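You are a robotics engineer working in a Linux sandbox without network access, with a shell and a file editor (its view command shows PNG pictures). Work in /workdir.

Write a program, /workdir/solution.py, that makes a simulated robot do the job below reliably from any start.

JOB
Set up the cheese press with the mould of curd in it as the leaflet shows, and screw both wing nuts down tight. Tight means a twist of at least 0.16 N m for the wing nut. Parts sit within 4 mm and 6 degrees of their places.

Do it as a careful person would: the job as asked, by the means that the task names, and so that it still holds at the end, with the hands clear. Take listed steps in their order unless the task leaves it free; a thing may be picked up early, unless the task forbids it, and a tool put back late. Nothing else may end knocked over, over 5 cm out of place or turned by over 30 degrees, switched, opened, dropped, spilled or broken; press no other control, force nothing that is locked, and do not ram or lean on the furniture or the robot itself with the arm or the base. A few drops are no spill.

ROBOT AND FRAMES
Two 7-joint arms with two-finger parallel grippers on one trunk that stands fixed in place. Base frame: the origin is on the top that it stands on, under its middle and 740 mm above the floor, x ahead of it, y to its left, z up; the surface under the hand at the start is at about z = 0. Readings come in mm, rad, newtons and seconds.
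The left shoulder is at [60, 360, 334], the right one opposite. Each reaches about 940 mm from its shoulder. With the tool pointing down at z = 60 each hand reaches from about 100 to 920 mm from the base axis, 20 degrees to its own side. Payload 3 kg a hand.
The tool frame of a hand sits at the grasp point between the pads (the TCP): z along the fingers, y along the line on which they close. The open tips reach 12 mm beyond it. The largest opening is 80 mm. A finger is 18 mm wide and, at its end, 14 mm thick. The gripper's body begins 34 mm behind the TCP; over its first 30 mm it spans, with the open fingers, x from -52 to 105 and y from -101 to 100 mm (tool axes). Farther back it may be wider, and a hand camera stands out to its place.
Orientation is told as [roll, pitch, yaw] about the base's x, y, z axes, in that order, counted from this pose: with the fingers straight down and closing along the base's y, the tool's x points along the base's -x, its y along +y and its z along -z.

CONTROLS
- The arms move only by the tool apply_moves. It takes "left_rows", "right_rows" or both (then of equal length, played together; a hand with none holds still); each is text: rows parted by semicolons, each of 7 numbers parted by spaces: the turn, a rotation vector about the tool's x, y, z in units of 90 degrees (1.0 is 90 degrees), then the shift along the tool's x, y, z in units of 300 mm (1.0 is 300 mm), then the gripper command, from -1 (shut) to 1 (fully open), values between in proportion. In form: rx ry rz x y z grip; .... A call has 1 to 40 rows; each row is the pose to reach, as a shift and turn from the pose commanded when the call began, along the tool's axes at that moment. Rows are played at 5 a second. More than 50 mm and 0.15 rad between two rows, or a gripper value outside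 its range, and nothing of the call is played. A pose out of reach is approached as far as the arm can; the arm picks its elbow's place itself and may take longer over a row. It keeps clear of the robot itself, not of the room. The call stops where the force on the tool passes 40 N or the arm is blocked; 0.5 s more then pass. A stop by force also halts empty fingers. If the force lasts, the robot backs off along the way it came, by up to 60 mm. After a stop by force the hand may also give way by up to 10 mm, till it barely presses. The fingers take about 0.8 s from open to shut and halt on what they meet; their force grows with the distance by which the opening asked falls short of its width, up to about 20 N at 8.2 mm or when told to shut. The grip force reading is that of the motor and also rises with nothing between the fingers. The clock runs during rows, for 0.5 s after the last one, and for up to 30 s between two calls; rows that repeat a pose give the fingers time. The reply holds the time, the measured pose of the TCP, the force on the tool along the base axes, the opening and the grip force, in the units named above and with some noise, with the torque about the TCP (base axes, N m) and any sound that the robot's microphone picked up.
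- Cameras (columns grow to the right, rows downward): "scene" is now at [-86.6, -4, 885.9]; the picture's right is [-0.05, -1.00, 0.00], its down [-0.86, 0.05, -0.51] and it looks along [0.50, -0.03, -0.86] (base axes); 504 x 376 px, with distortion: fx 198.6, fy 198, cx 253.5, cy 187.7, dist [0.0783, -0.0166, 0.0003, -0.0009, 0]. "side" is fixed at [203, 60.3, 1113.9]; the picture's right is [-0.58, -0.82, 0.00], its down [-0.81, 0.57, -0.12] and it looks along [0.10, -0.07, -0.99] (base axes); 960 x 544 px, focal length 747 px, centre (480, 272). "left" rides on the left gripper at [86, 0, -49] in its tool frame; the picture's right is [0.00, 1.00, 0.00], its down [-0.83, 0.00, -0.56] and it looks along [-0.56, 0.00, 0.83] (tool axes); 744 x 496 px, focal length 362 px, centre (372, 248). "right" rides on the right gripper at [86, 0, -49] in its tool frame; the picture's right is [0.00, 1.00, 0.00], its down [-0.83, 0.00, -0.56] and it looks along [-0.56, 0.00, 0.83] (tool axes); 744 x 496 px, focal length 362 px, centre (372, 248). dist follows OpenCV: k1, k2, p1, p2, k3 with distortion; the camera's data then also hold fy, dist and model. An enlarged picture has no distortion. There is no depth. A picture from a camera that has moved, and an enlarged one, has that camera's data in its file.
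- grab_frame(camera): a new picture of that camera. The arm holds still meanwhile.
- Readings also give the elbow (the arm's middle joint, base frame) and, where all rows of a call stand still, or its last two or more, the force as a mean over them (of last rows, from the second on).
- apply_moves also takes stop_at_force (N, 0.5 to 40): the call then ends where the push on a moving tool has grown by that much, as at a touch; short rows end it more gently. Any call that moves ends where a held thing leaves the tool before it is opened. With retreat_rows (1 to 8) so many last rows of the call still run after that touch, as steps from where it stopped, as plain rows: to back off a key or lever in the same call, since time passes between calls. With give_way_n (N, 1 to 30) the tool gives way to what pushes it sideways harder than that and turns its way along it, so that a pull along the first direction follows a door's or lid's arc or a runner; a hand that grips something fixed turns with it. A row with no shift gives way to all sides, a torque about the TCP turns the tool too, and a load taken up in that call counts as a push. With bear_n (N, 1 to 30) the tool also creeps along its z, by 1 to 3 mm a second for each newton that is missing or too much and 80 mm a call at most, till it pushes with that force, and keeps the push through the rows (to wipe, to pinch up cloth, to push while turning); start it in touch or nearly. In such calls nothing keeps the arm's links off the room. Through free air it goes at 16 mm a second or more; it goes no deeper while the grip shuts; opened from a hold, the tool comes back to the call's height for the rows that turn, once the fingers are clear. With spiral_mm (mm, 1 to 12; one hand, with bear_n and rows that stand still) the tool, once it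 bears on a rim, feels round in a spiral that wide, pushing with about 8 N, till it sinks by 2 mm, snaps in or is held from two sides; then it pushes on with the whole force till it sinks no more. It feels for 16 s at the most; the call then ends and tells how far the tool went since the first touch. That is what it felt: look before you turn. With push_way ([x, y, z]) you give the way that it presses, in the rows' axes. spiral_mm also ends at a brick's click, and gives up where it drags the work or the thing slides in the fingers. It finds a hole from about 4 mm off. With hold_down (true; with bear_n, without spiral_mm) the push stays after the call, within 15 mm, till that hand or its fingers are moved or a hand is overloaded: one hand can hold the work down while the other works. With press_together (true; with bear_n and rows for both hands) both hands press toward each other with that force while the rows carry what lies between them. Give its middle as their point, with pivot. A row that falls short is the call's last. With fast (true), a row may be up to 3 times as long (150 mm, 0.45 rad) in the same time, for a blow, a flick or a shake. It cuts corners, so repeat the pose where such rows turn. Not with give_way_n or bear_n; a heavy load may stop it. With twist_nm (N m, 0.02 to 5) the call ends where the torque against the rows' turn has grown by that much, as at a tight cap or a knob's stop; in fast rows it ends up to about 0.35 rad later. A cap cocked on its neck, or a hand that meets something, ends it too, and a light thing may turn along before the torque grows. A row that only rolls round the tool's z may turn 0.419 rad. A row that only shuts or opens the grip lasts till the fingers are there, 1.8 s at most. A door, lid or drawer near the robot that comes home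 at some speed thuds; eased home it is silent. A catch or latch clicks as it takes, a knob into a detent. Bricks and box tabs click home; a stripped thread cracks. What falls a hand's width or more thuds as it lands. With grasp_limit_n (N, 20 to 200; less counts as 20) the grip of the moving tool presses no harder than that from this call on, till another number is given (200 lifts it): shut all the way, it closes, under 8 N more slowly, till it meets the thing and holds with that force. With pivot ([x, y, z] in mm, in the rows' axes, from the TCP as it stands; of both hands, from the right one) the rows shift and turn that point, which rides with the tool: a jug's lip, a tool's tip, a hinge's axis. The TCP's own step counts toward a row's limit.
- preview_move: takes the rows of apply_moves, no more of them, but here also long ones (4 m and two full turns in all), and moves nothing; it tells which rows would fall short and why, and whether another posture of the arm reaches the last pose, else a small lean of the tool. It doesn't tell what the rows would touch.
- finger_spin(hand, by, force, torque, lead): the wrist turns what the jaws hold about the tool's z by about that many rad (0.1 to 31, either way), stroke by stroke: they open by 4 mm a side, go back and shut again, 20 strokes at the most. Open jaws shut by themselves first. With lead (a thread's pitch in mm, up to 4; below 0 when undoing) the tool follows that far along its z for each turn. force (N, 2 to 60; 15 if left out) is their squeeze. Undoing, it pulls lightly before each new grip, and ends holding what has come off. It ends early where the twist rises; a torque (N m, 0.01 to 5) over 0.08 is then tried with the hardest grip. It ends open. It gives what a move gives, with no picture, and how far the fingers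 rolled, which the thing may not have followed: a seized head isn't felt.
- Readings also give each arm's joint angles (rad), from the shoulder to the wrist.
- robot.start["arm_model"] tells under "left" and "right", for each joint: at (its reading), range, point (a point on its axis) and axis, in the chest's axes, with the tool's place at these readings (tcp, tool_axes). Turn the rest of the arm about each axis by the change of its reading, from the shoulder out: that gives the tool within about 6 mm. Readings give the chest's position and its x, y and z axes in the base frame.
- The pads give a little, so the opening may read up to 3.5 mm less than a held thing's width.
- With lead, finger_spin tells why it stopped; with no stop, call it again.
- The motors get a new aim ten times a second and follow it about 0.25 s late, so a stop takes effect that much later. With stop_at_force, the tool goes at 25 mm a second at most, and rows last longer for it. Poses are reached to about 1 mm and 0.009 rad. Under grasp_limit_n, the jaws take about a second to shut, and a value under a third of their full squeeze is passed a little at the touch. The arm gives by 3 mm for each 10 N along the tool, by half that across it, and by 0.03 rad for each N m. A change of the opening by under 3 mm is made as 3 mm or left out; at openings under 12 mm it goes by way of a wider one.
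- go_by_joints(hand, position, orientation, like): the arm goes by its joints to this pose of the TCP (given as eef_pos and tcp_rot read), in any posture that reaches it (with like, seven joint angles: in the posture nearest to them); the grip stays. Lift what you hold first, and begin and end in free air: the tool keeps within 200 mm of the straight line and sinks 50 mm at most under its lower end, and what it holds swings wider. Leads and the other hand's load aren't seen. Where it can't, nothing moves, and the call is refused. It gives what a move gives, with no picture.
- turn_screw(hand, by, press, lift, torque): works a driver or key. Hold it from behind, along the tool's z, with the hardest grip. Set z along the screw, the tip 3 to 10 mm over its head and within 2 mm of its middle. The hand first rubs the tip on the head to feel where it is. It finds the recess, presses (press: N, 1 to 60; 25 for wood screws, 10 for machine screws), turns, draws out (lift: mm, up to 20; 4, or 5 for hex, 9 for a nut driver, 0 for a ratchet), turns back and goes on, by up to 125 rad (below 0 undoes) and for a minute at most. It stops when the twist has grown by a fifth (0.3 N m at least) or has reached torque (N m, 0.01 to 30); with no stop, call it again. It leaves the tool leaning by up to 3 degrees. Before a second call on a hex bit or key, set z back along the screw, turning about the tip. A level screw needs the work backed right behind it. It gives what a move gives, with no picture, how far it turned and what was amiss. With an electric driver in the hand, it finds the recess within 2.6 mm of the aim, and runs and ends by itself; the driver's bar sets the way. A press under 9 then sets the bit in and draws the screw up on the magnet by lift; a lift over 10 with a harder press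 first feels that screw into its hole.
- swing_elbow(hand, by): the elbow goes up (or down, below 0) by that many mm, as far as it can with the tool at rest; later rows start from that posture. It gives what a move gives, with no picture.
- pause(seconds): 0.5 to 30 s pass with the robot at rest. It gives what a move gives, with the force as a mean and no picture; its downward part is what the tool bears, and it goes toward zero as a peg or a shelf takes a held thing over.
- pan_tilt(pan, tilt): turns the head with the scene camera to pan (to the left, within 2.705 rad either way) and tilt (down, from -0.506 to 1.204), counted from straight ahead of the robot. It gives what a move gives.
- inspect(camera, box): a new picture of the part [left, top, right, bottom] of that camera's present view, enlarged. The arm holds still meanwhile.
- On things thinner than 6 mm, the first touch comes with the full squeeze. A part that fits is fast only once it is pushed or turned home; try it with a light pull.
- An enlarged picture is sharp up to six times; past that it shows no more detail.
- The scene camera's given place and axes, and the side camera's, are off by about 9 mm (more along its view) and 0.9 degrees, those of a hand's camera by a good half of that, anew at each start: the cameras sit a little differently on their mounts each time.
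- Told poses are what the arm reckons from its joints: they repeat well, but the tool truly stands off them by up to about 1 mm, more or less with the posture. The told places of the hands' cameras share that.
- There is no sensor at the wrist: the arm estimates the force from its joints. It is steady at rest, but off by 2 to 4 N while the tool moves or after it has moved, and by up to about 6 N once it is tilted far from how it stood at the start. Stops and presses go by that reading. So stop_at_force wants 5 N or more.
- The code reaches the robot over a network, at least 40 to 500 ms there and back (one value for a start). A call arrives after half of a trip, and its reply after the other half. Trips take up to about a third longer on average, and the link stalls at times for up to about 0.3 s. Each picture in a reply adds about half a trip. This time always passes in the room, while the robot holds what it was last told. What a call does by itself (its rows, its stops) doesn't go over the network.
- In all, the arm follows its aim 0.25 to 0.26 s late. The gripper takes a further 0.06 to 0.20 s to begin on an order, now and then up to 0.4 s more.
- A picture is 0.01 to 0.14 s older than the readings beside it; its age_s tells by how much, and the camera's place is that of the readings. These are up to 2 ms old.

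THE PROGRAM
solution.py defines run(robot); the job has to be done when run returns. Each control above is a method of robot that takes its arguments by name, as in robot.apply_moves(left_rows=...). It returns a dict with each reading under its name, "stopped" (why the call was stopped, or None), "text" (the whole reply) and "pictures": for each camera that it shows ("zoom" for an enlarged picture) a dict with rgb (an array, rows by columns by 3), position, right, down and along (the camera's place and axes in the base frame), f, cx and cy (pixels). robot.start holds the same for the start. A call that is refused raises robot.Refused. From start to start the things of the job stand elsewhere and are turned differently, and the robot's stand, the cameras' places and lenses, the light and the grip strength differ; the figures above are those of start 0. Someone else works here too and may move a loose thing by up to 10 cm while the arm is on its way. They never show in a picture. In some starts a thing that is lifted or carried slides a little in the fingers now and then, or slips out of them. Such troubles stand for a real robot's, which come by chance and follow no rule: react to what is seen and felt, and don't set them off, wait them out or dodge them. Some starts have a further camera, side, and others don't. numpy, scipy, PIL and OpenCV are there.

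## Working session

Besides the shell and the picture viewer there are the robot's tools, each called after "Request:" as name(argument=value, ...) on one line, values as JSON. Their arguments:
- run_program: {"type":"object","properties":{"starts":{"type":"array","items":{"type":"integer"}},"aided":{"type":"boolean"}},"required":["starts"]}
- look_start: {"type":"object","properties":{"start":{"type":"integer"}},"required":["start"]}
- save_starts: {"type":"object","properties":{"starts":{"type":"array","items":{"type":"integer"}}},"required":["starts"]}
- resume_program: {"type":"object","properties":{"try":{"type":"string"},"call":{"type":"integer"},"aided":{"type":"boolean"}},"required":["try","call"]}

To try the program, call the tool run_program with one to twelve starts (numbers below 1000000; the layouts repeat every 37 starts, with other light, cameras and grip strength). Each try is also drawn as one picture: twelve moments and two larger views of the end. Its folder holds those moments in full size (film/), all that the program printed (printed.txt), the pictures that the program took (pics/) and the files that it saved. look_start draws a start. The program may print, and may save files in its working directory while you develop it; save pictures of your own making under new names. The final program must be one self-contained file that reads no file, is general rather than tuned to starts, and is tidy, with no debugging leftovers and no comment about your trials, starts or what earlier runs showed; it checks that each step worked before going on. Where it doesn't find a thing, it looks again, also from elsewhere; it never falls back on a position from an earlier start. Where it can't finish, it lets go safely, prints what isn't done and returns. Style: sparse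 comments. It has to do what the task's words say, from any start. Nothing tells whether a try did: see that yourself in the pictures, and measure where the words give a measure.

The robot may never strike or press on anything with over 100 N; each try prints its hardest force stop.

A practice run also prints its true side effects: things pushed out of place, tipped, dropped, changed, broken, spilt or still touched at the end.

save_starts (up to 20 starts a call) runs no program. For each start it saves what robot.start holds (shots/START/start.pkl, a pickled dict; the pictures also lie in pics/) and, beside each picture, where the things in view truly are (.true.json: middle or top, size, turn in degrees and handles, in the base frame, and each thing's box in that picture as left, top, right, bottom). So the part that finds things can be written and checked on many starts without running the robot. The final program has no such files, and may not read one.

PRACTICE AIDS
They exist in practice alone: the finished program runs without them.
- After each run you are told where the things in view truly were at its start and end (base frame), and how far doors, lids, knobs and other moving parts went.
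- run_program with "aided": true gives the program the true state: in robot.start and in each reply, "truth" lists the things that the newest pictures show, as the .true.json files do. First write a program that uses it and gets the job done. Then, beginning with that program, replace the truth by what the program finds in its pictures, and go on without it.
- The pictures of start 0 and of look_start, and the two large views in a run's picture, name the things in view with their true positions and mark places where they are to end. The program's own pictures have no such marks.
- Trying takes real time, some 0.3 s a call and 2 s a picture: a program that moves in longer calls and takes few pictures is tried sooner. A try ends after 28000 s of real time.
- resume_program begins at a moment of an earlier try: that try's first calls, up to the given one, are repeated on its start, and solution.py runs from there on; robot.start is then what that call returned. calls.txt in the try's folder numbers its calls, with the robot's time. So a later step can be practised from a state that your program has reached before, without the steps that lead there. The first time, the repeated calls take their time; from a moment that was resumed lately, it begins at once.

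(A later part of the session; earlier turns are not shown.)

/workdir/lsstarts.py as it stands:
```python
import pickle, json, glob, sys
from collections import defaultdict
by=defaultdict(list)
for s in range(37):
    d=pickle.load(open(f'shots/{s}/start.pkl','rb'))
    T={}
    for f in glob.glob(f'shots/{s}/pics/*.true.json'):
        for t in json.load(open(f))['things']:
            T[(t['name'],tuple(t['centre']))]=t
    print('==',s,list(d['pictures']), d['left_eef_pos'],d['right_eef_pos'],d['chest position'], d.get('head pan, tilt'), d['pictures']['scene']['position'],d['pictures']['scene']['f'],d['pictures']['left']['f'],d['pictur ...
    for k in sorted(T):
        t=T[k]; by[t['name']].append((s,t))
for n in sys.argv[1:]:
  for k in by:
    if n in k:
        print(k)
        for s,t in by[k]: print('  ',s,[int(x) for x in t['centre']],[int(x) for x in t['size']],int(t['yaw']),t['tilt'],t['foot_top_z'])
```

View /workdir/v/scenes1.png

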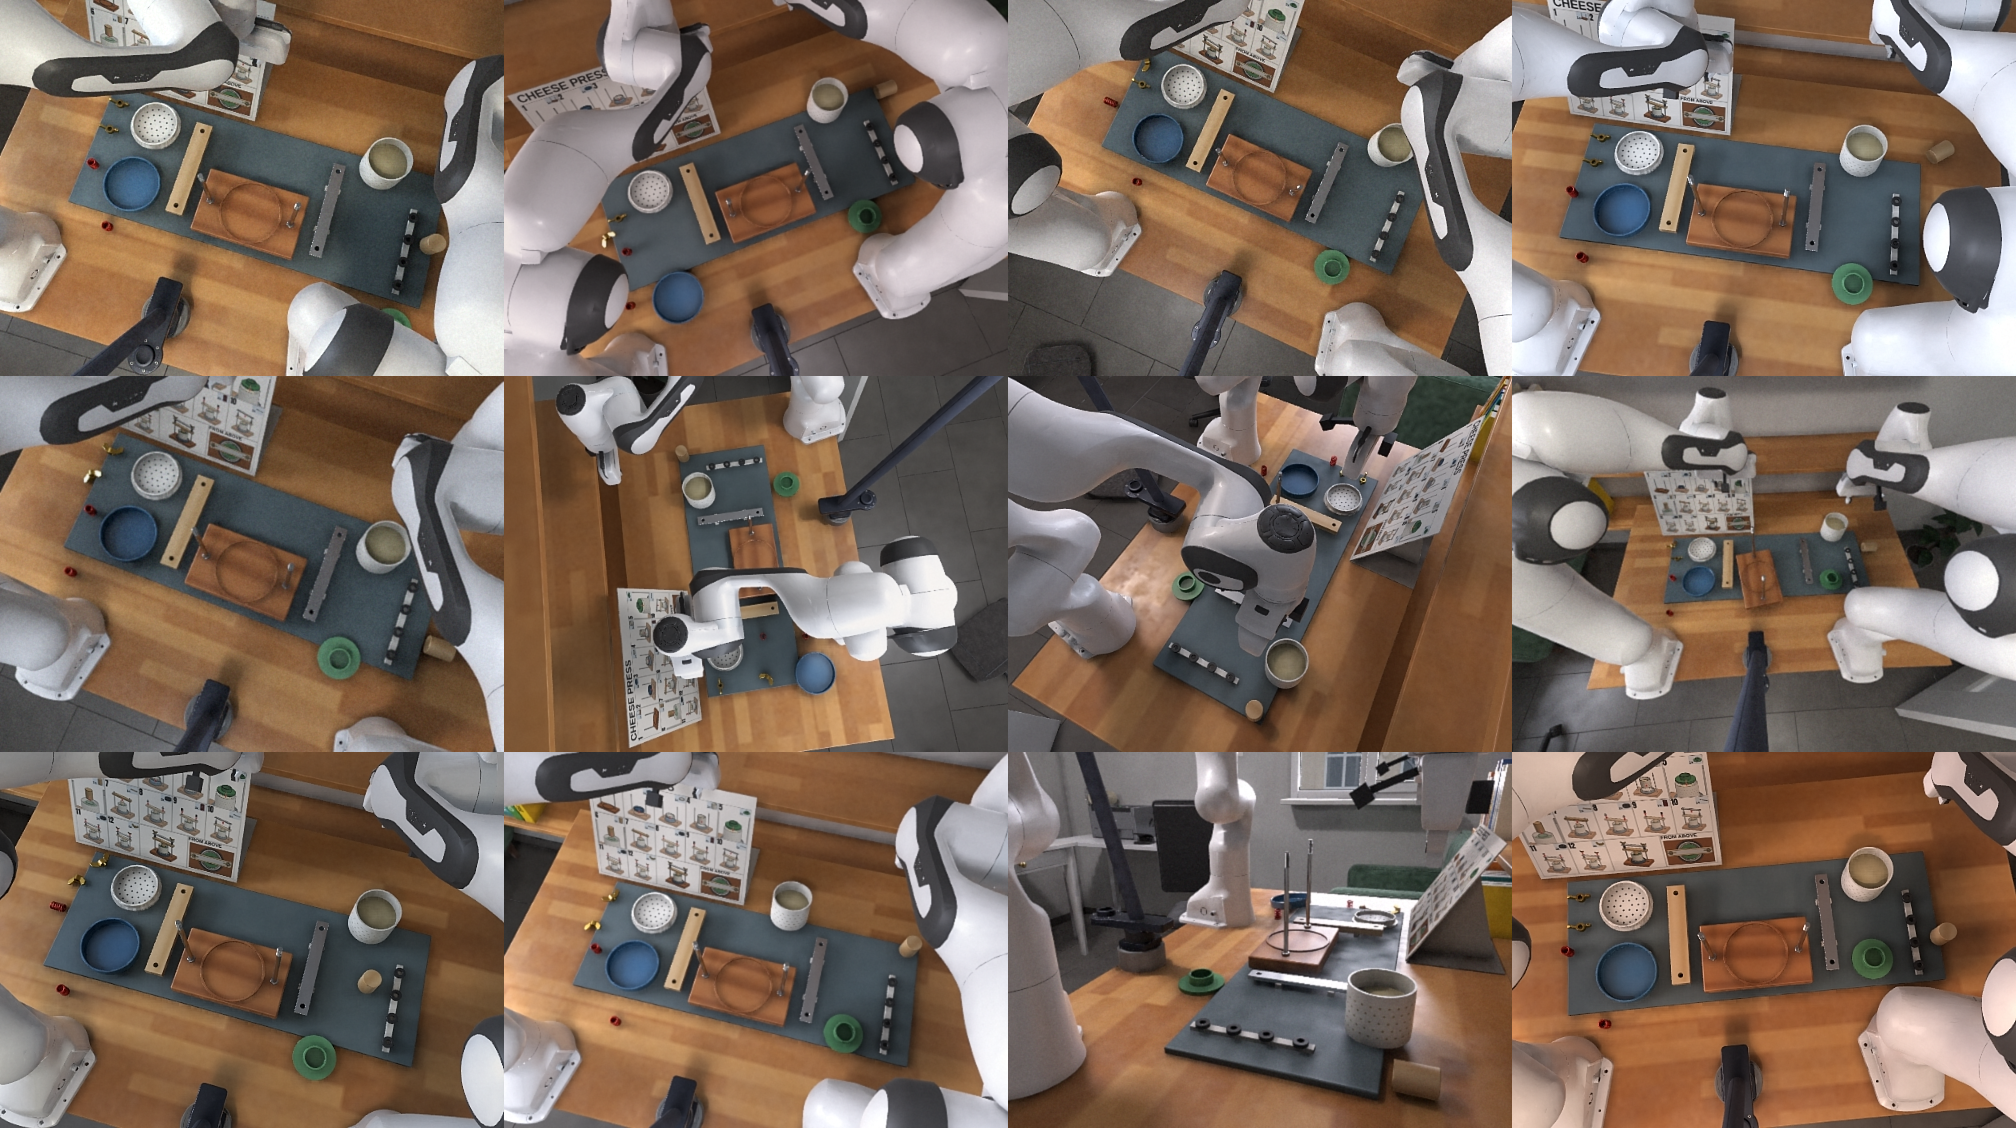

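View /workdir/v/scenes2.png

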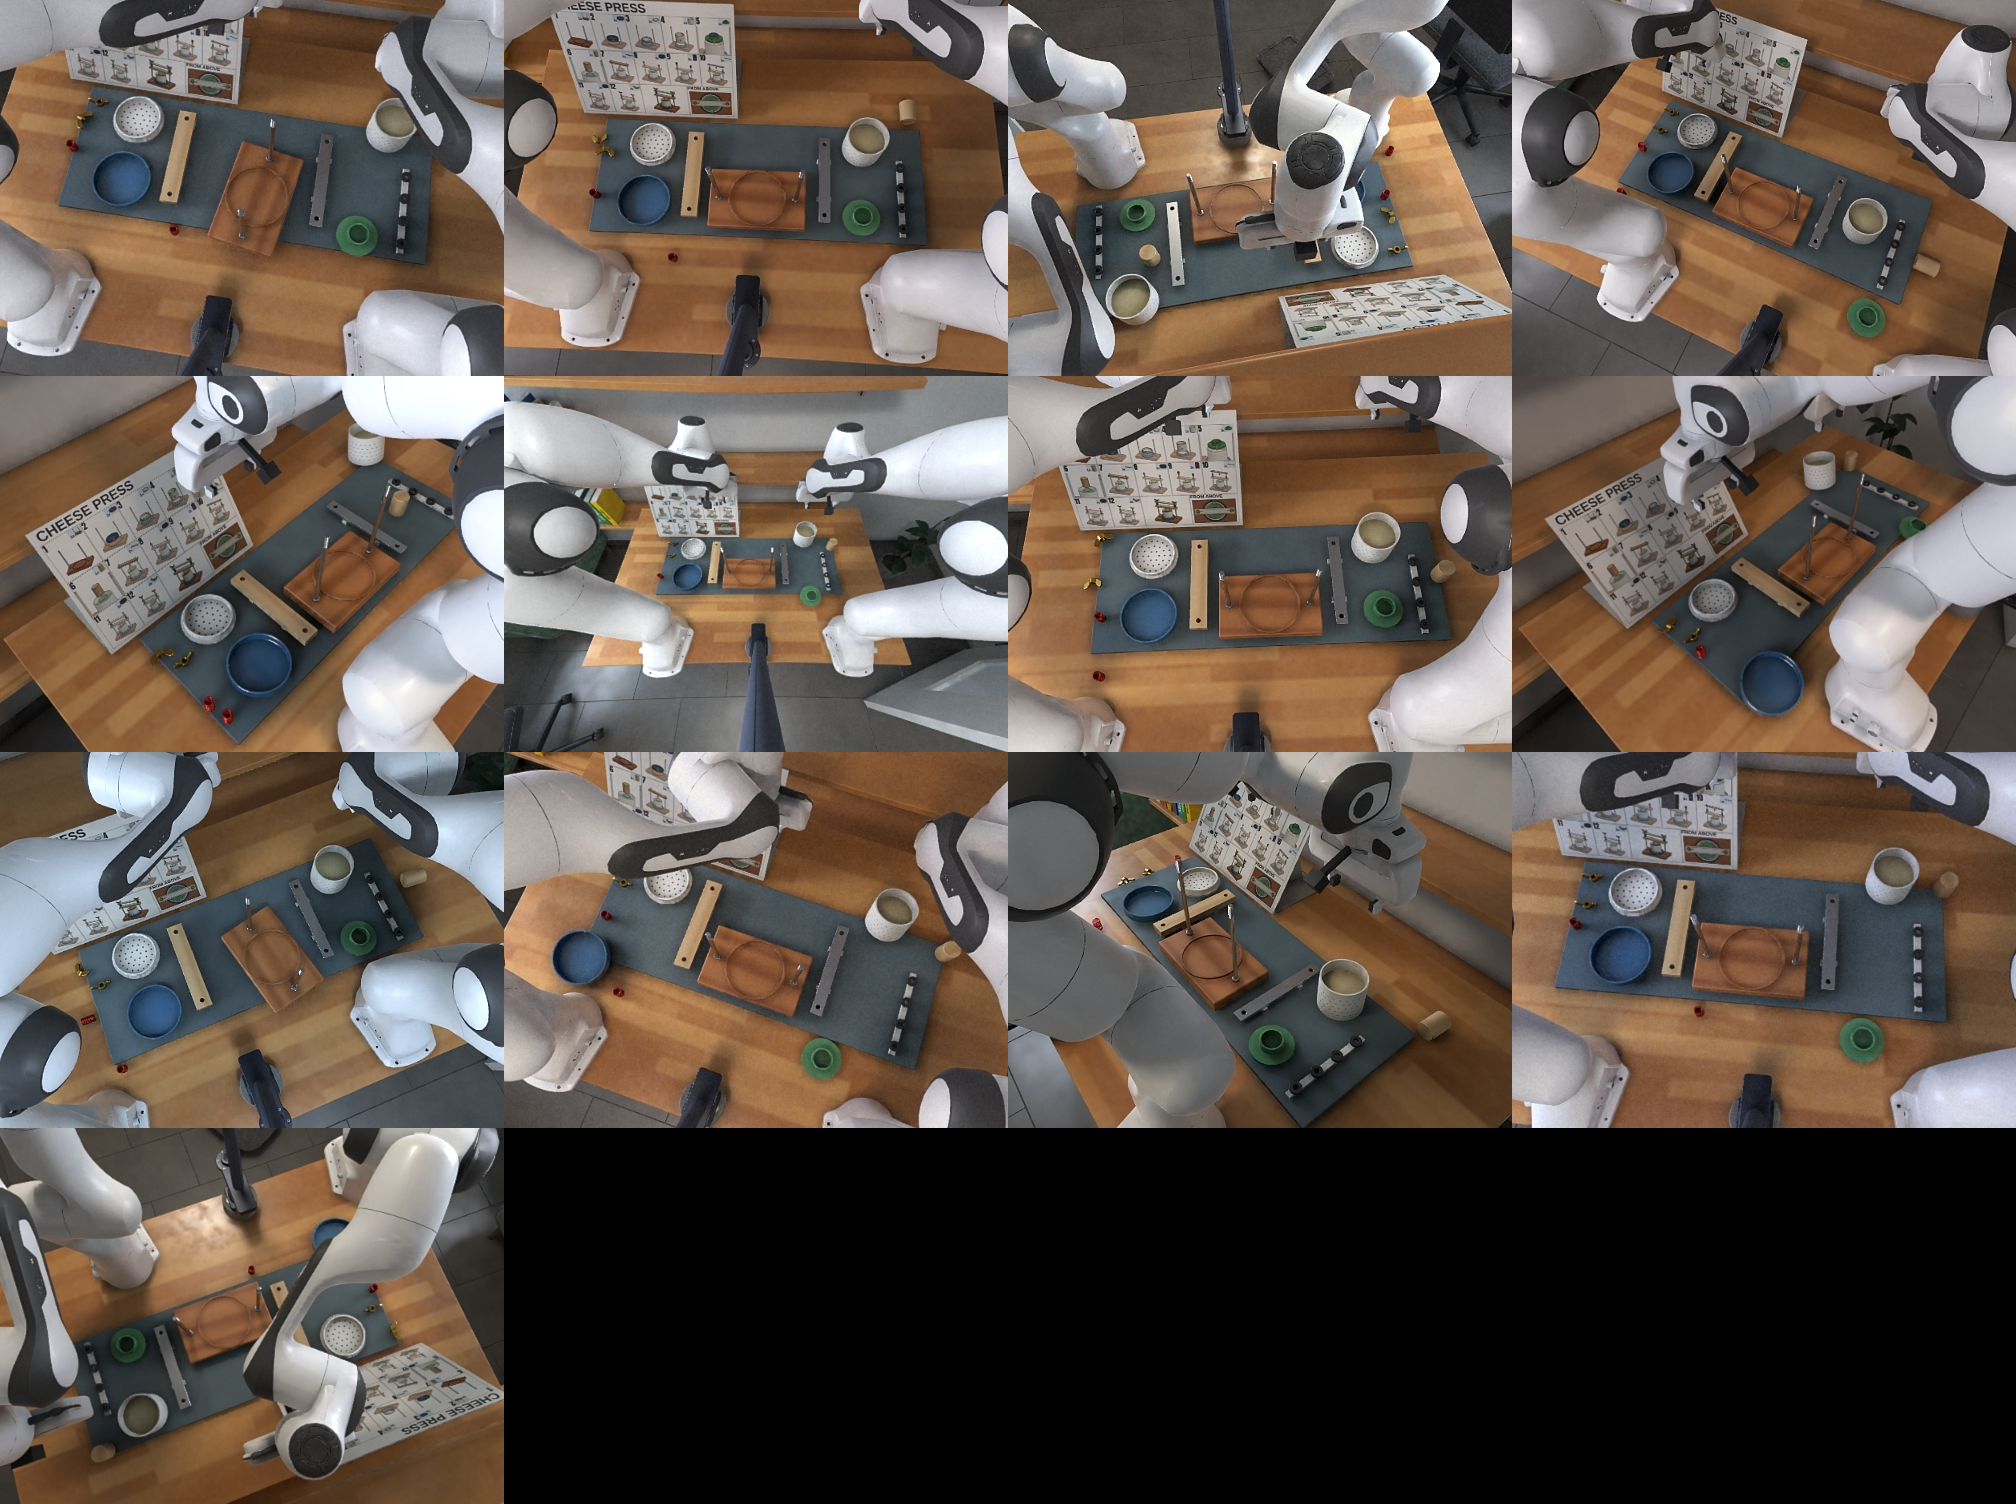

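```bash
cd /workdir; python3 lsstarts.py whey drain mould follower "wing nut" wooden metal | grep -v '^==' | awk '/^[a-z]/{printf "\n%s: ",$0; next}{gsub(/[\[\],]/,""); printf "%s(%s %s %s y%s t%s) ",$1,$2,$3,$4,$8,$9}' ; echo; python3 lsstarts.py washer | grep -v '^==' | awk '/^[a-z]/{next}{gsub(/[\[\],]/,""); print $4,$9}' | sort | uniq -c
```

```text
whey dish: 0(305 325 24 y-90 t0) 1(305 325 24 y-90 t0) 2(305 325 24 y-90 t0) 3(255 275 24 y-90 t0) 4(299 328 24 y-90 t0) 5(305 325 24 y-90 t0) 6(194 556 20 y-165 t7) 7(251 290 24 y-91 t0) 8(252 277 24 y-90 t0) 9(255 275 24 y-90 t0) 10(184 231 19 y165 t7) 11(169 205 18 y35 t6) 12(255 175 24 y-90 t0) 13(166 192 18 y50 t6) 14(305 325 24 y-90 t0) 15(305 275 24 y-90 t0) 16(305 325 24 y-90 t0) 17(167 527 19 y-57 t7) 18(300 316 24 y-90 t0) 19(305 225 24 y-90 t0) 20(305 325 24 y-90 t0) 21(305 225 24 y-90 t0) 22(185 555 19 y-62 t7) 23(255 225 24 y-90 t0) 24(305 275 24 y-90 t0) 25(255 275 24 y-90 t0) 26(248 256 24 y-90 t0) 27(305 425 24 y-90 t0) 28(305 425 24 y-90 t0) 29(305 325 24 y-90 t0) 30(305 225 24 y-90 t0) 31(202 479 22 y-22 t9) 32(255 175 24 y-90 t0) 33(211 395 22 y-108 t9) 34(305 225 24 y-90 t0) 35(305 325 24 y-90 t0) 36(205 210 21 y-153 t8) 
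drain plate: 0(462 325 23 y-90 t0) 1(462 325 23 y-90 t0) 2(462 325 23 y-90 t0) 3(412 275 23 y-90 t0) 4(456 327 23 y-90 t0) 5(462 325 23 y-90 t0) 6(462 425 23 y-90 t0) 7(408 288 23 y-91 t0) 8(409 278 23 y-90 t0) 9(412 275 23 y-90 t0) 10(462 225 23 y-90 t0) 11(462 125 23 y-90 t0) 12(412 175 23 y-90 t0) 13(462 175 23 y-90 t0) 14(462 325 23 y-90 t0) 15(462 275 23 y-90 t0) 16(462 325 23 y-90 t0) 17(448 421 23 y-90 t0) 18(457 316 23 y-90 t0) 19(462 225 23 y-90 t0) 20(462 325 23 y-90 t0) 21(462 225 23 y-90 t0) 22(462 425 23 y-90 t0) 23(412 225 23 y-90 t0) 24(462 275 23 y-90 t0) 25(412 275 23 y-90 t0) 26(405 256 23 y-90 t0) 27(462 425 23 y-90 t0) 28(462 425 23 y-90 t0) 29(462 325 23 y-90 t0) 30(462 225 23 y-90 t0) 31(452 412 23 y-89 t0) 32(412 175 23 y-90 t0) 33(462 275 23 y-90 t0) 34(462 225 23 y-90 t0) 35(462 325 23 y-90 t0) 36(462 125 23 y-90 t0) 
mould of curd: 0(472 -225 55 y-90 t0) 1(472 -225 55 y-90 t0) 2(472 -225 55 y-90 t0) 3(422 -275 55 y-90 t0) 4(464 -223 55 y-90 t0) 5(527 -247 55 y80 t0) 6(532 -131 55 y-150 t0) 7(411 -262 55 y-91 t0) 8(421 -272 55 y-90 t0) 9(422 -275 55 y-90 t0) 10(553 -343 52 y-96 t12) 11(472 -425 55 y-90 t0) 12(464 -374 55 y151 t0) 13(525 -374 55 y178 t0) 14(531 -238 55 y-81 t0) 15(526 -276 55 y99 t0) 16(472 -225 55 y-90 t0) 17(461 -129 55 y-90 t0) 18(524 -244 55 y36 t0) 19(526 -370 55 y-112 t0) 20(523 -235 55 y-142 t0) 21(553 -129 52 y-8 t12) 22(520 -132 55 y101 t0) 23(422 -325 55 y-90 t0) 24(527 -319 55 y-21 t0) 25(422 -275 55 y-90 t0) 26(460 -297 55 y-157 t0) 27(379 -124 55 y113 t0) 28(561 -267 50 y99 t10) 29(524 -236 55 y158 t0) 30(472 -325 55 y-90 t0) 31(550 -158 51 y16 t12) 32(422 -375 55 y-90 t0) 33(549 -273 52 y178 t13) 34(472 -325 55 y-90 t0) 35(534 -253 55 y-2 t0) 36(472 -425 55 y-90 t0) 
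round follower: 0(285 -220 26 y-90 t0) 1(187 -173 20 y-143 t9) 2(184 -147 20 y74 t8) 3(128 -217 14 y-75 t0) 4(277 -217 26 y-90 t0) 5(180 -175 20 y-178 t8) 6(179 -58 14 y130 t0) 7(224 -254 26 y-91 t0) 8(234 -268 26 y-90 t0) 9(235 -270 26 y-90 t0) 10(285 -320 26 y-90 t0) 11(162 -507 14 y104 t0) 12(113 -479 14 y-167 t0) 13(186 -354 20 y-15 t9) 14(181 -230 20 y84 t8) 15(206 -278 22 y159 t11) 16(212 -218 23 y-76 t13) 17(157 -127 14 y-119 t0) 18(184 -165 20 y-4 t9) 19(285 -320 26 y-90 t0) 20(187 -178 20 y-1 t9) 21(264 -322 26 y-62 t0) 22(175 -59 14 y-180 t0) 23(235 -320 26 y-90 t0) 24(263 -272 26 y-113 t0) 25(235 -270 26 y-90 t0) 26(230 -289 26 y-90 t0) 27(161 -213 14 y-9 t0) 28(162 -220 14 y45 t0) 29(210 -235 23 y-110 t13) 30(302 -330 26 y-116 t0) 31(197 -149 22 y25 t11) 32(235 -370 26 y-90 t0) 33(177 -223 14 y77 t0) 34(285 -320 26 y-90 t0) 35(171 -205 14 y-109 t0) 36(285 -420 26 y-90 t0) 
wing nut: 0(420 427 24 y-90 t0) 0(490 427 24 y-90 t0) 1(401 458 22 y-88 t90) 1(490 427 24 y-90 t0) 2(427 470 11 y-81 t87) 2(500 475 12 y-16 t0) 3(350 387 22 y150 t90) 3(440 377 24 y-90 t0) 4(415 429 24 y-90 t0) 4(494 453 22 y-81 t90) 5(420 427 24 y-90 t0) 5(498 460 22 y-145 t90) 6(435 549 22 y-67 t90) 6(517 551 22 y-100 t90) 7(389 397 22 y-157 t90) 7(437 390 24 y-91 t0) 8(366 379 24 y-90 t0) 8(436 380 24 y-90 t0) 9(367 417 10 y17 t83) 9(440 377 24 y-90 t0) 10(413 348 22 y20 t90) 10(495 372 11 y-161 t143) 11(401 235 22 y-173 t90) 11(473 242 22 y1 t90) 12(370 277 24 y-90 t0) 12(440 277 24 y-90 t0) 13(380 321 11 y-64 t82) 13(420 277 24 y-90 t0) 14(420 427 24 y-90 t0) 14(479 445 22 y-146 t90) 15(420 377 24 y-90 t0) 15(490 377 24 y-90 t0) 16(409 470 11 y-54 t81) 16(485 449 22 y95 t90) 17(324 522 22 y139 t90) 17(475 523 24 y-90 t0) 18(415 418 24 y-90 t0) 18(485 418 24 y-90 t0) 19(420 327 24 y-90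 t0) 19(490 356 22 y127 t90) 20(445 471 11 y-86 t89) 20(506 432 22 y147 t90) 21(389 371 11 y-83 t88) 21(481 352 22 y142 t90) 22(417 569 11 y59 t80) 22(511 543 21 y-100 t90) 23(370 327 24 y-90 t0) 23(440 327 24 y-90 t0) 24(440 403 22 y-21 t90) 24(490 377 24 y-90 t0) 25(384 396 22 y-94 t90) 25(425 421 11 y90 t90) 26(337 366 22 y15 t90) 26(432 359 24 y-90 t0) 27(420 527 24 y-90 t0) 27(490 527 24 y-90 t0) 28(420 527 24 y-90 t0) 28(463 554 22 y-104 t90) 29(420 427 24 y-90 t0) 29(490 427 24 y-90 t0) 30(398 371 11 y-90 t90) 30(511 355 22 y-57 t90) 31(409 514 24 y-89 t0) 31(477 531 22 y106 t90) 32(370 277 24 y-90 t0) 32(429 317 11 y34 t79) 33(420 377 24 y-90 t0) 33(490 377 24 y-90 t0) 34(307 367 13 y-2 t74) 34(381 368 10 y14 t84) 35(420 427 24 y-90 t0) 35(490 427 24 y-90 t0) 36(420 227 24 y-90 t0) 36(500 260 22 y178 t90) 
wooden press bar: 0(380 208 31 y0 t0) 1(380 208 31 y0 t0) 2(380 208 31 y0 t0) 3(330 158 31 y0 t0) 4(374 211 31 y0 t0) 5(380 208 31 y0 t0) 6(380 308 31 y0 t0) 7(324 172 31 y-1 t0) 8(327 160 31 y0 t0) 9(330 158 31 y0 t0) 10(380 108 31 y0 t0) 11(380 8 31 y0 t0) 12(330 58 31 y0 t0) 13(380 58 31 y0 t0) 14(380 208 31 y0 t0) 15(380 158 31 y0 t0) 16(380 208 31 y0 t0) 17(366 303 31 y0 t0) 18(376 199 31 y0 t0) 19(380 108 31 y0 t0) 20(380 208 31 y0 t0) 21(380 108 31 y0 t0) 22(380 308 31 y0 t0) 23(330 108 31 y0 t0) 24(380 158 31 y0 t0) 25(330 158 31 y0 t0) 26(323 139 31 y0 t0) 27(380 308 31 y0 t0) 28(380 308 31 y0 t0) 29(380 208 31 y0 t0) 30(380 108 31 y0 t0) 31(371 295 31 y1 t0) 32(330 58 31 y0 t0) 33(380 158 31 y0 t0) 34(380 108 31 y0 t0) 35(380 208 31 y0 t0) 36(380 8 31 y0 t0) 
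metal top bar: 0(380 -128 26 y0 t0) 1(380 -128 26 y0 t0) 2(380 -128 26 y0 t0) 3(330 -178 26 y0 t0) 4(373 -125 26 y0 t0) 5(380 -128 26 y0 t0) 6(380 -28 26 y0 t0) 7(320 -164 26 y-1 t0) 8(328 -176 26 y0 t0) 9(330 -178 26 y0 t0) 10(380 -228 26 y0 t0) 11(380 -328 26 y0 t0) 12(330 -278 26 y0 t0) 13(380 -278 26 y0 t0) 14(380 -128 26 y0 t0) 15(380 -178 26 y0 t0) 16(380 -128 26 y0 t0) 17(368 -33 26 y0 t0) 18(377 -137 26 y0 t0) 19(380 -228 26 y0 t0) 20(380 -128 26 y0 t0) 21(380 -228 26 y0 t0) 22(380 -28 26 y0 t0) 23(330 -228 26 y0 t0) 24(380 -178 26 y0 t0) 25(330 -178 26 y0 t0) 26(325 -197 26 y0 t0) 27(380 -28 26 y0 t0) 28(380 -28 26 y0 t0) 29(380 -128 26 y0 t0) 30(380 -228 26 y0 t0) 31(374 -41 26 y1 t0) 32(330 -278 26 y0 t0) 33(380 -178 26 y0 t0) 34(380 -228 26 y0 t0) 35(380 -128 26 y0 t0) 36(380 -328 26 y0 t0) 
    148 24 0
```

```bash
cd /workdir; cat > solution.py <<'E'
def run(robot):
    r = robot.inspect(camera="scene", box=[30, 0, 250, 130])
    r = robot.inspect(camera="scene", box=[45, 10, 145, 70])
    r = robot.inspect(camera="scene", box=[140, 10, 240, 70])
    r = robot.inspect(camera="scene", box=[55, 60, 155, 120])
    r = robot.inspect(camera="scene", box=[140, 60, 240, 120])
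    print(r["text"])
    print({k:(v if k!='rgb' else v.shape) for k,v in r["pictures"]["zoom"].items()})
    print([a for a in dir(robot) if not a.startswith('_')])
E
```

```text
(no output)
```

Request:
run_program(starts=[25])

```text
start 25: the program ran to its end; ended at 0 s after 5 calls; force stops 0; side effects: none; picture: runs/003_start25/film.png
truly, at the start (base frame, mm): cheese press frame middle [268.0, -10.0, 135.0], turned -90.0 degrees; whey dish middle [255.0, 275.0, 24.0], turned -90.0 degrees; drain plate middle [412.0, 275.0, 23.0], turned -90.0 degrees; mould of curd middle [422.0, -275.0, 55.0], turned -90.0 degrees; round follower middle [235.0, -270.0, 26.0], turned -90.0 degrees; pusher block middle [529.0, -398.0, 20.0], turned 90.0 degrees; wooden press bar middle [330.0, 158.0, 31.0], turned 0.0 degrees; metal top bar middle [330.0, -178.0, 26.0], turned 0.0 degrees; thick washer middle [210.0, -370.0, 24.0], turned -90.0 degrees; thick washer middle [316.0, -370.0, 24.0], turned -90.0 degrees; pressure spring middle [116.0, 191.0, 16.0], turned 68.0 degrees; thick washer middle [263.0, -370.0, 24.0], turned -90.0 degrees; thick washer middle [369.0, -370.0, 24.0], turned -90.0 degrees; pressure spring middle [267.0, 401.0, 28.0], turned 153.0 degrees; wing nut middle [384.0, 396.0, 22.0], turned -94.0 degrees; wing nut middle [425.0, 421.0, 11.0], turned 90.0 degrees
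truly, at the end (base frame, mm): cheese press frame middle [268.0, -10.0, 135.0], turned -90.0 degrees; whey dish middle [255.0, 275.0, 24.0], turned -90.0 degrees; drain plate middle [412.0, 275.0, 23.0], turned -90.0 degrees; mould of curd middle [422.0, -275.0, 55.0], turned -90.0 degrees; round follower middle [235.0, -270.0, 26.0], turned -90.0 degrees; pusher block middle [529.0, -398.0, 20.0], turned 90.0 degrees; wooden press bar middle [330.0, 158.0, 31.0], turned 0.0 degrees; metal top bar middle [330.0, -178.0, 26.0], turned 0.0 degrees; thick washer middle [210.0, -370.0, 24.0], turned -90.0 degrees; thick washer middle [316.0, -370.0, 24.0], turned -90.0 degrees; pressure spring middle [116.0, 191.0, 16.0], turned 68.0 degrees; thick washer middle [263.0, -370.0, 24.0], turned -90.0 degrees; thick washer middle [369.0, -370.0, 24.0], turned -90.0 degrees; pressure spring middle [267.0, 401.0, 28.0], turned 153.0 degrees; wing nut middle [384.0, 396.0, 22.0], turned -94.0 degrees; wing nut middle [425.0, 421.0, 11.0], turned 90.0 degrees
5.08 times; it has an f, cx and cy of its own
{'position': array([   8.6,  -39.6, 1060.4]), 'right': array([ 0.0198, -0.9998,  0.    ]), 'down': array([-0.9546, -0.0189, -0.2974]), 'along': array([ 0.2973,  0.0059, -0.9548]), 'f': 2110.7, 'cx': 571.8, 'cy': 682.1, 'age_s': 0.039, 'rgb': (376, 504, 3)}
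['Refused', 'start']
```

```bash
cd /workdir; ls -R runs/003_start25 | head -40; cat runs/003_start25/calls.txt; python3 -c "
from PIL import Image
import glob
fs=sorted(glob.glob('runs/003_start25/pics/*zoom*.png'))
print(fs)
W=Image.new('RGB',(504*4,376*4))
for i,f in enumerate(fs[1:5]):
    W.paste(Image.open(f).resize((1008,752),Image.LANCZOS),((i%2)*1008,(i//2)*752))
W.save('v/leaf.png')
"
```

```text
runs/003_start25:
calls.txt
film
film.png
pics
printed.txt
solution.py

runs/003_start25/film:
00_0s.png
01_0s.png
02_0s.png
03_0s.png
04_0s.png
05_0s.png
06_0s.png
07_0s.png
08_0s.png
09_0s.png
10_0s.png
11_0s.png

runs/003_start25/pics:
000_left.json
000_left.png
000_right.json
000_right.png
000_scene.json
000_scene.png
000_side.json
000_side.png
001_zoom.json
001_zoom.png
002_zoom.json
002_zoom.png
003_zoom.json
003_zoom.png
004_zoom.json
004_zoom.png
005_zoom.json
1 0.1 s inspect
2 0.2 s inspect
3 0.3 s inspect
4 0.3 s inspect
5 0.4 s inspect
['runs/003_start25/pics/001_zoom.png', 'runs/003_start25/pics/002_zoom.png', 'runs/003_start25/pics/003_zoom.png', 'runs/003_start25/pics/004_zoom.png', 'runs/003_start25/pics/005_zoom.png']
```

View /workdir/v/leaf.png

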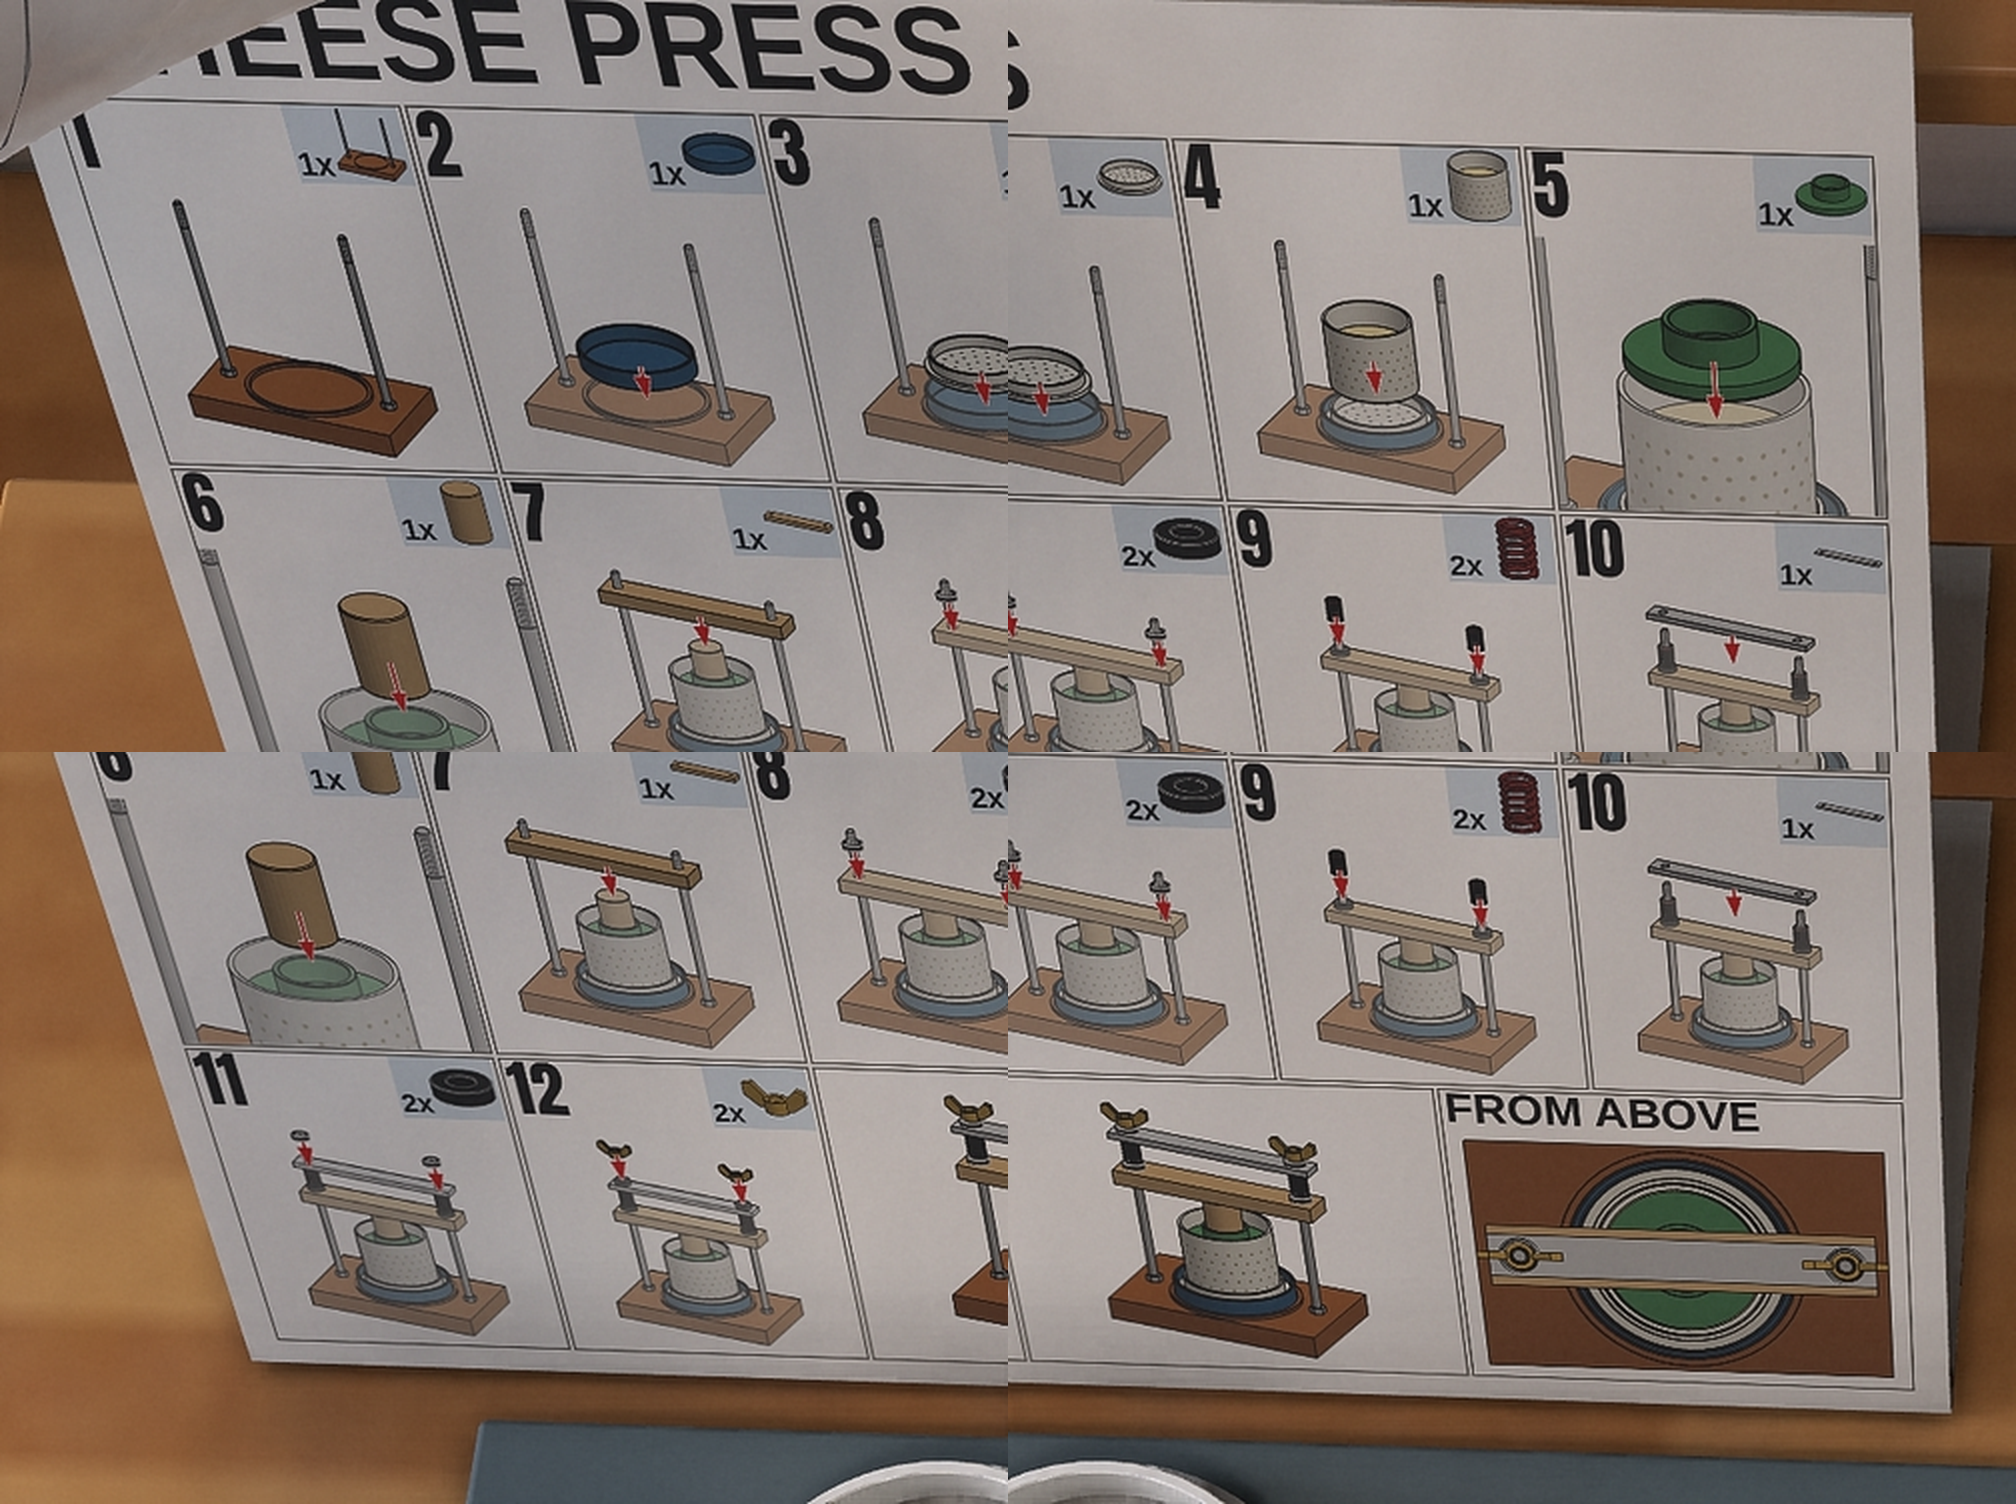

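```bash
cd /workdir
cat > solution.py <<'E'
import numpy as np, time
from scipy.spatial.transform import Rotation as Rot
R0 = np.diag([-1., 1., -1.])
def rpy(r): return Rot.from_euler('xyz', r).as_matrix() @ R0
def run(robot):
    st = {'r': robot.start}
    def move(h, p, R, g=1):
        r = st['r']
        p0 = np.array(r[h+'_eef_pos']); Ra = rpy(r[h+'_tcp_rot'])
        d = Ra.T @ (np.array(p)-p0); w = Rot.from_matrix(Ra.T @ R).as_rotvec()
        n = int(max(1, np.ceil(np.linalg.norm(d)/40), np.ceil(np.linalg.norm(w)/.13)))
        rows = ';'.join(' '.join('%.6f' % v for v in [*(w*k/n/(np.pi/2)), *(d*k/n/300), g]) for k in range(1, n+1))
        t = time.time()
        st['r'] = r = robot.apply_moves(**{h+'_rows': rows})
        print(h, n, 'real %.2f' % (time.time()-t), r['time'], r[h+'_eef_pos'], r[h+'_tcp_rot'], r['stopped'], list(r['pictures']), r[h+'_joint angles'])
        return r
    r = move('left', [500, 300, 330], R0)
    print(r['text']); print([k for k in r])
    r = move('left', [400, 380, 200], R0)
    t = time.time(); r = robot.grab_frame(camera='left'); print(time.time()-t, list(r), r['text'])
    r = move('left', [370, 400, 90], R0)
    t = time.time(); r = robot.inspect(camera='left', box=[250, 150, 500, 320]); print(time.time()-t, r['text'])
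    r = move('left', [370, 400, 90], R0, -1)
    r = move('left', [340, 270, 120], R0, 1)
    r = move('left', [230, 270, 120], R0, 1)
    r = move('left', [230, 270, 300], R0, 1)
    r = move('left', [250, 60, 300], R0, 1)
    r = robot.inspect(camera='left', box=[330, 200, 530, 340])
    r = move('left', [250, 300, 300], R0, 1)
    r = move('right', [400, -280, 200], R0, 1)
    r = move('right', [230, -300, 130], R0, 1)
    print(robot.preview_move(right_rows='0 0 1.9 0 0 0 1')['text'])
    print(robot.preview_move(right_rows='0 0 -1.9 0 0 0 1'))
E
```

```text
(no output)
```

Request:
run_program(starts=[25], aided=true)

```text
start 25: the program ran to its end; ended at 19 s after 16 calls; force stops 0; side effects: none; picture: runs/004_start25/film.png
truly, at the start (base frame, mm): cheese press frame middle [268.0, -10.0, 135.0], turned -90.0 degrees; whey dish middle [255.0, 275.0, 24.0], turned -90.0 degrees; drain plate middle [412.0, 275.0, 23.0], turned -90.0 degrees; mould of curd middle [422.0, -275.0, 55.0], turned -90.0 degrees; round follower middle [235.0, -270.0, 26.0], turned -90.0 degrees; pusher block middle [529.0, -398.0, 20.0], turned 90.0 degrees; wooden press bar middle [330.0, 158.0, 31.0], turned 0.0 degrees; metal top bar middle [330.0, -178.0, 26.0], turned 0.0 degrees; thick washer middle [210.0, -370.0, 24.0], turned -90.0 degrees; thick washer middle [316.0, -370.0, 24.0], turned -90.0 degrees; pressure spring middle [116.0, 191.0, 16.0], turned 68.0 degrees; thick washer middle [263.0, -370.0, 24.0], turned -90.0 degrees; thick washer middle [369.0, -370.0, 24.0], turned -90.0 degrees; pressure spring middle [267.0, 401.0, 28.0], turned 153.0 degrees; wing nut middle [384.0, 396.0, 22.0], turned -94.0 degrees; wing nut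 middle [425.0, 421.0, 11.0], turned 90.0 degrees
truly, at the end (base frame, mm): cheese press frame middle [265.0, -8.0, 135.0], turned -88.0 degrees; whey dish middle [255.0, 275.0, 24.0], turned -90.0 degrees; drain plate middle [412.0, 275.0, 23.0], turned -90.0 degrees; mould of curd middle [422.0, -275.0, 55.0], turned -90.0 degrees; round follower middle [235.0, -270.0, 26.0], turned -90.0 degrees; pusher block middle [529.0, -398.0, 20.0], turned 90.0 degrees; wooden press bar middle [330.0, 158.0, 31.0], turned 0.0 degrees; metal top bar middle [330.0, -178.0, 26.0], turned 0.0 degrees; thick washer middle [210.0, -370.0, 24.0], turned -90.0 degrees; thick washer middle [316.0, -370.0, 24.0], turned -90.0 degrees; pressure spring middle [116.0, 191.0, 16.0], turned 68.0 degrees; thick washer middle [263.0, -370.0, 24.0], turned -90.0 degrees; thick washer middle [369.0, -370.0, 24.0], turned -90.0 degrees; pressure spring middle [267.0, 401.0, 28.0], turned 153.0 degrees; wing nut middle [384.0, 393.0, 21.0], turned -94.0 degrees; wing nut middle [425.0, 421.0, 11.0], turned 90.0 degrees
d would fall short: row 1 (row 1: the arm would meet the robot's body; short by 0.0 mm and 0.349 rad; another posture of the arm reaches the last pose)
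{'stopped': None, 'text': 'every row is in reach', 'every row is in reach': '', 'truth': [{'name': 'cheese press frame', 'centre': [265.0, -8.0, 135.0], 'size': [240.0, 150.0, 245.0], 'yaw': -88.0, 'tilt': 0, 'foot_top_z': [12.0, 257.0]}, {'name': 'whey dish', 'centre': [255.0, 275.0, 24.0], 'size': [132.0, 132.0, 24.0], 'yaw': -90.0, 'tilt': 0, 'foot_top_z': [12.0, 36.0]}, {'name': 'drain plate', 'centre': [412.0, 275.0, 23.0], 'size': [121.0, 121.0, 22.0], 'yaw': -90.0, 'tilt': 0, 'foot_top_z': [12.0, 34.0]}, {'name': 'mould of curd', 'centre': [422.0, -275.0, 55.0], 'size': [100.0, 100.0, 85.0], 'yaw': -90.0, 'tilt': 0, 'foot_top_z': [12.0, 97.0]}, {'name': 'round follower', 'centre': [235.0, -270.0, 26.0], 'size': [92.0, 92.0, 28.0], 'yaw': -90.0, 'tilt': 0, 'foot_top_z': [12.0, 40.0]}, {'name': 'pusher block', 'centre': [529.0, -398.0, 20.0], 'size': [40.0, 40.0, 55.0], 'yaw': 90.0, 'tilt': 90, 'foot_top_z': [-4.0, 43.0]}, {'name': 'wooden press bar', 'centre': [330.0, 158.0, 31.0], 'size': [226.0, 40.0, 18.0], 'yaw': 0.0, 'tilt': 0, 'foot_top_z': [22.0, 40.0]}, {'name': 'metal top bar', 'centre': [330.0, -178.0, 26.0], 'size': [226.0, 28.0, 8.0], 'yaw': 0.0, 'tilt': 0, 'foot_top_z': [22.0, 30.0]}, {'name': 'thick washer', 'centre': [210.0, -370.0, 24.0], 'size': [24.0, 24.0, 7.0], 'yaw': -90.0, 'tilt': 0, 'foot_top_z': [20.0, 27.0]}, {'name': 'thick washer', 'centre': [316.0, -370.0, 24.0], 'size': [24.0, 24.0, 7.0], 'yaw': -90.0, 'tilt': 0, 'foot_top_z': [20.0, 27.0]}, {'name': 'pressure spring', 'centre': [116.0, 191.0, 16.0], 'size': [20.0, 19.0, 32.0], 'yaw': 68.0, 'tilt': 0, 'foot_top_z': [0.0, 32.0]}, {'name': 'thick washer', 'centre': [263.0, -370.0, 24.0], 'size': [24.0, 24.0, 7.0], 'yaw': -90.0, 'tilt': 0, 'foot_top_z': [20.0, 27.0]}, {'name': 'thick washer',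 'centre': [369.0, -370.0, 24.0], 'size': [24.0, 24.0, 7.0], 'yaw': -90.0, 'tilt': 0, 'foot_top_z': [20.0, 27.0]}, {'name': 'pressure spring', 'centre': [267.0, 401.0, 28.0], 'size': [20.0, 19.0, 32.0], 'yaw': 153.0, 'tilt': 0, 'foot_top_z': [12.0, 44.0]}, {'name': 'wing nut', 'centre': [384.0, 393.0, 21.0], 'size': [50.0, 19.0, 24.0], 'yaw': -94.0, 'tilt': 90, 'foot_top_z': [5.0, 37.0]}, {'name': 'wing nut', 'centre': [425.0, 421.0, 11.0], 'size': [50.0, 19.0, 24.0], 'yaw': 90.0, 'tilt': 90, 'foot_top_z': [-7.0, 28.0]}], 'pictures': {}}
```

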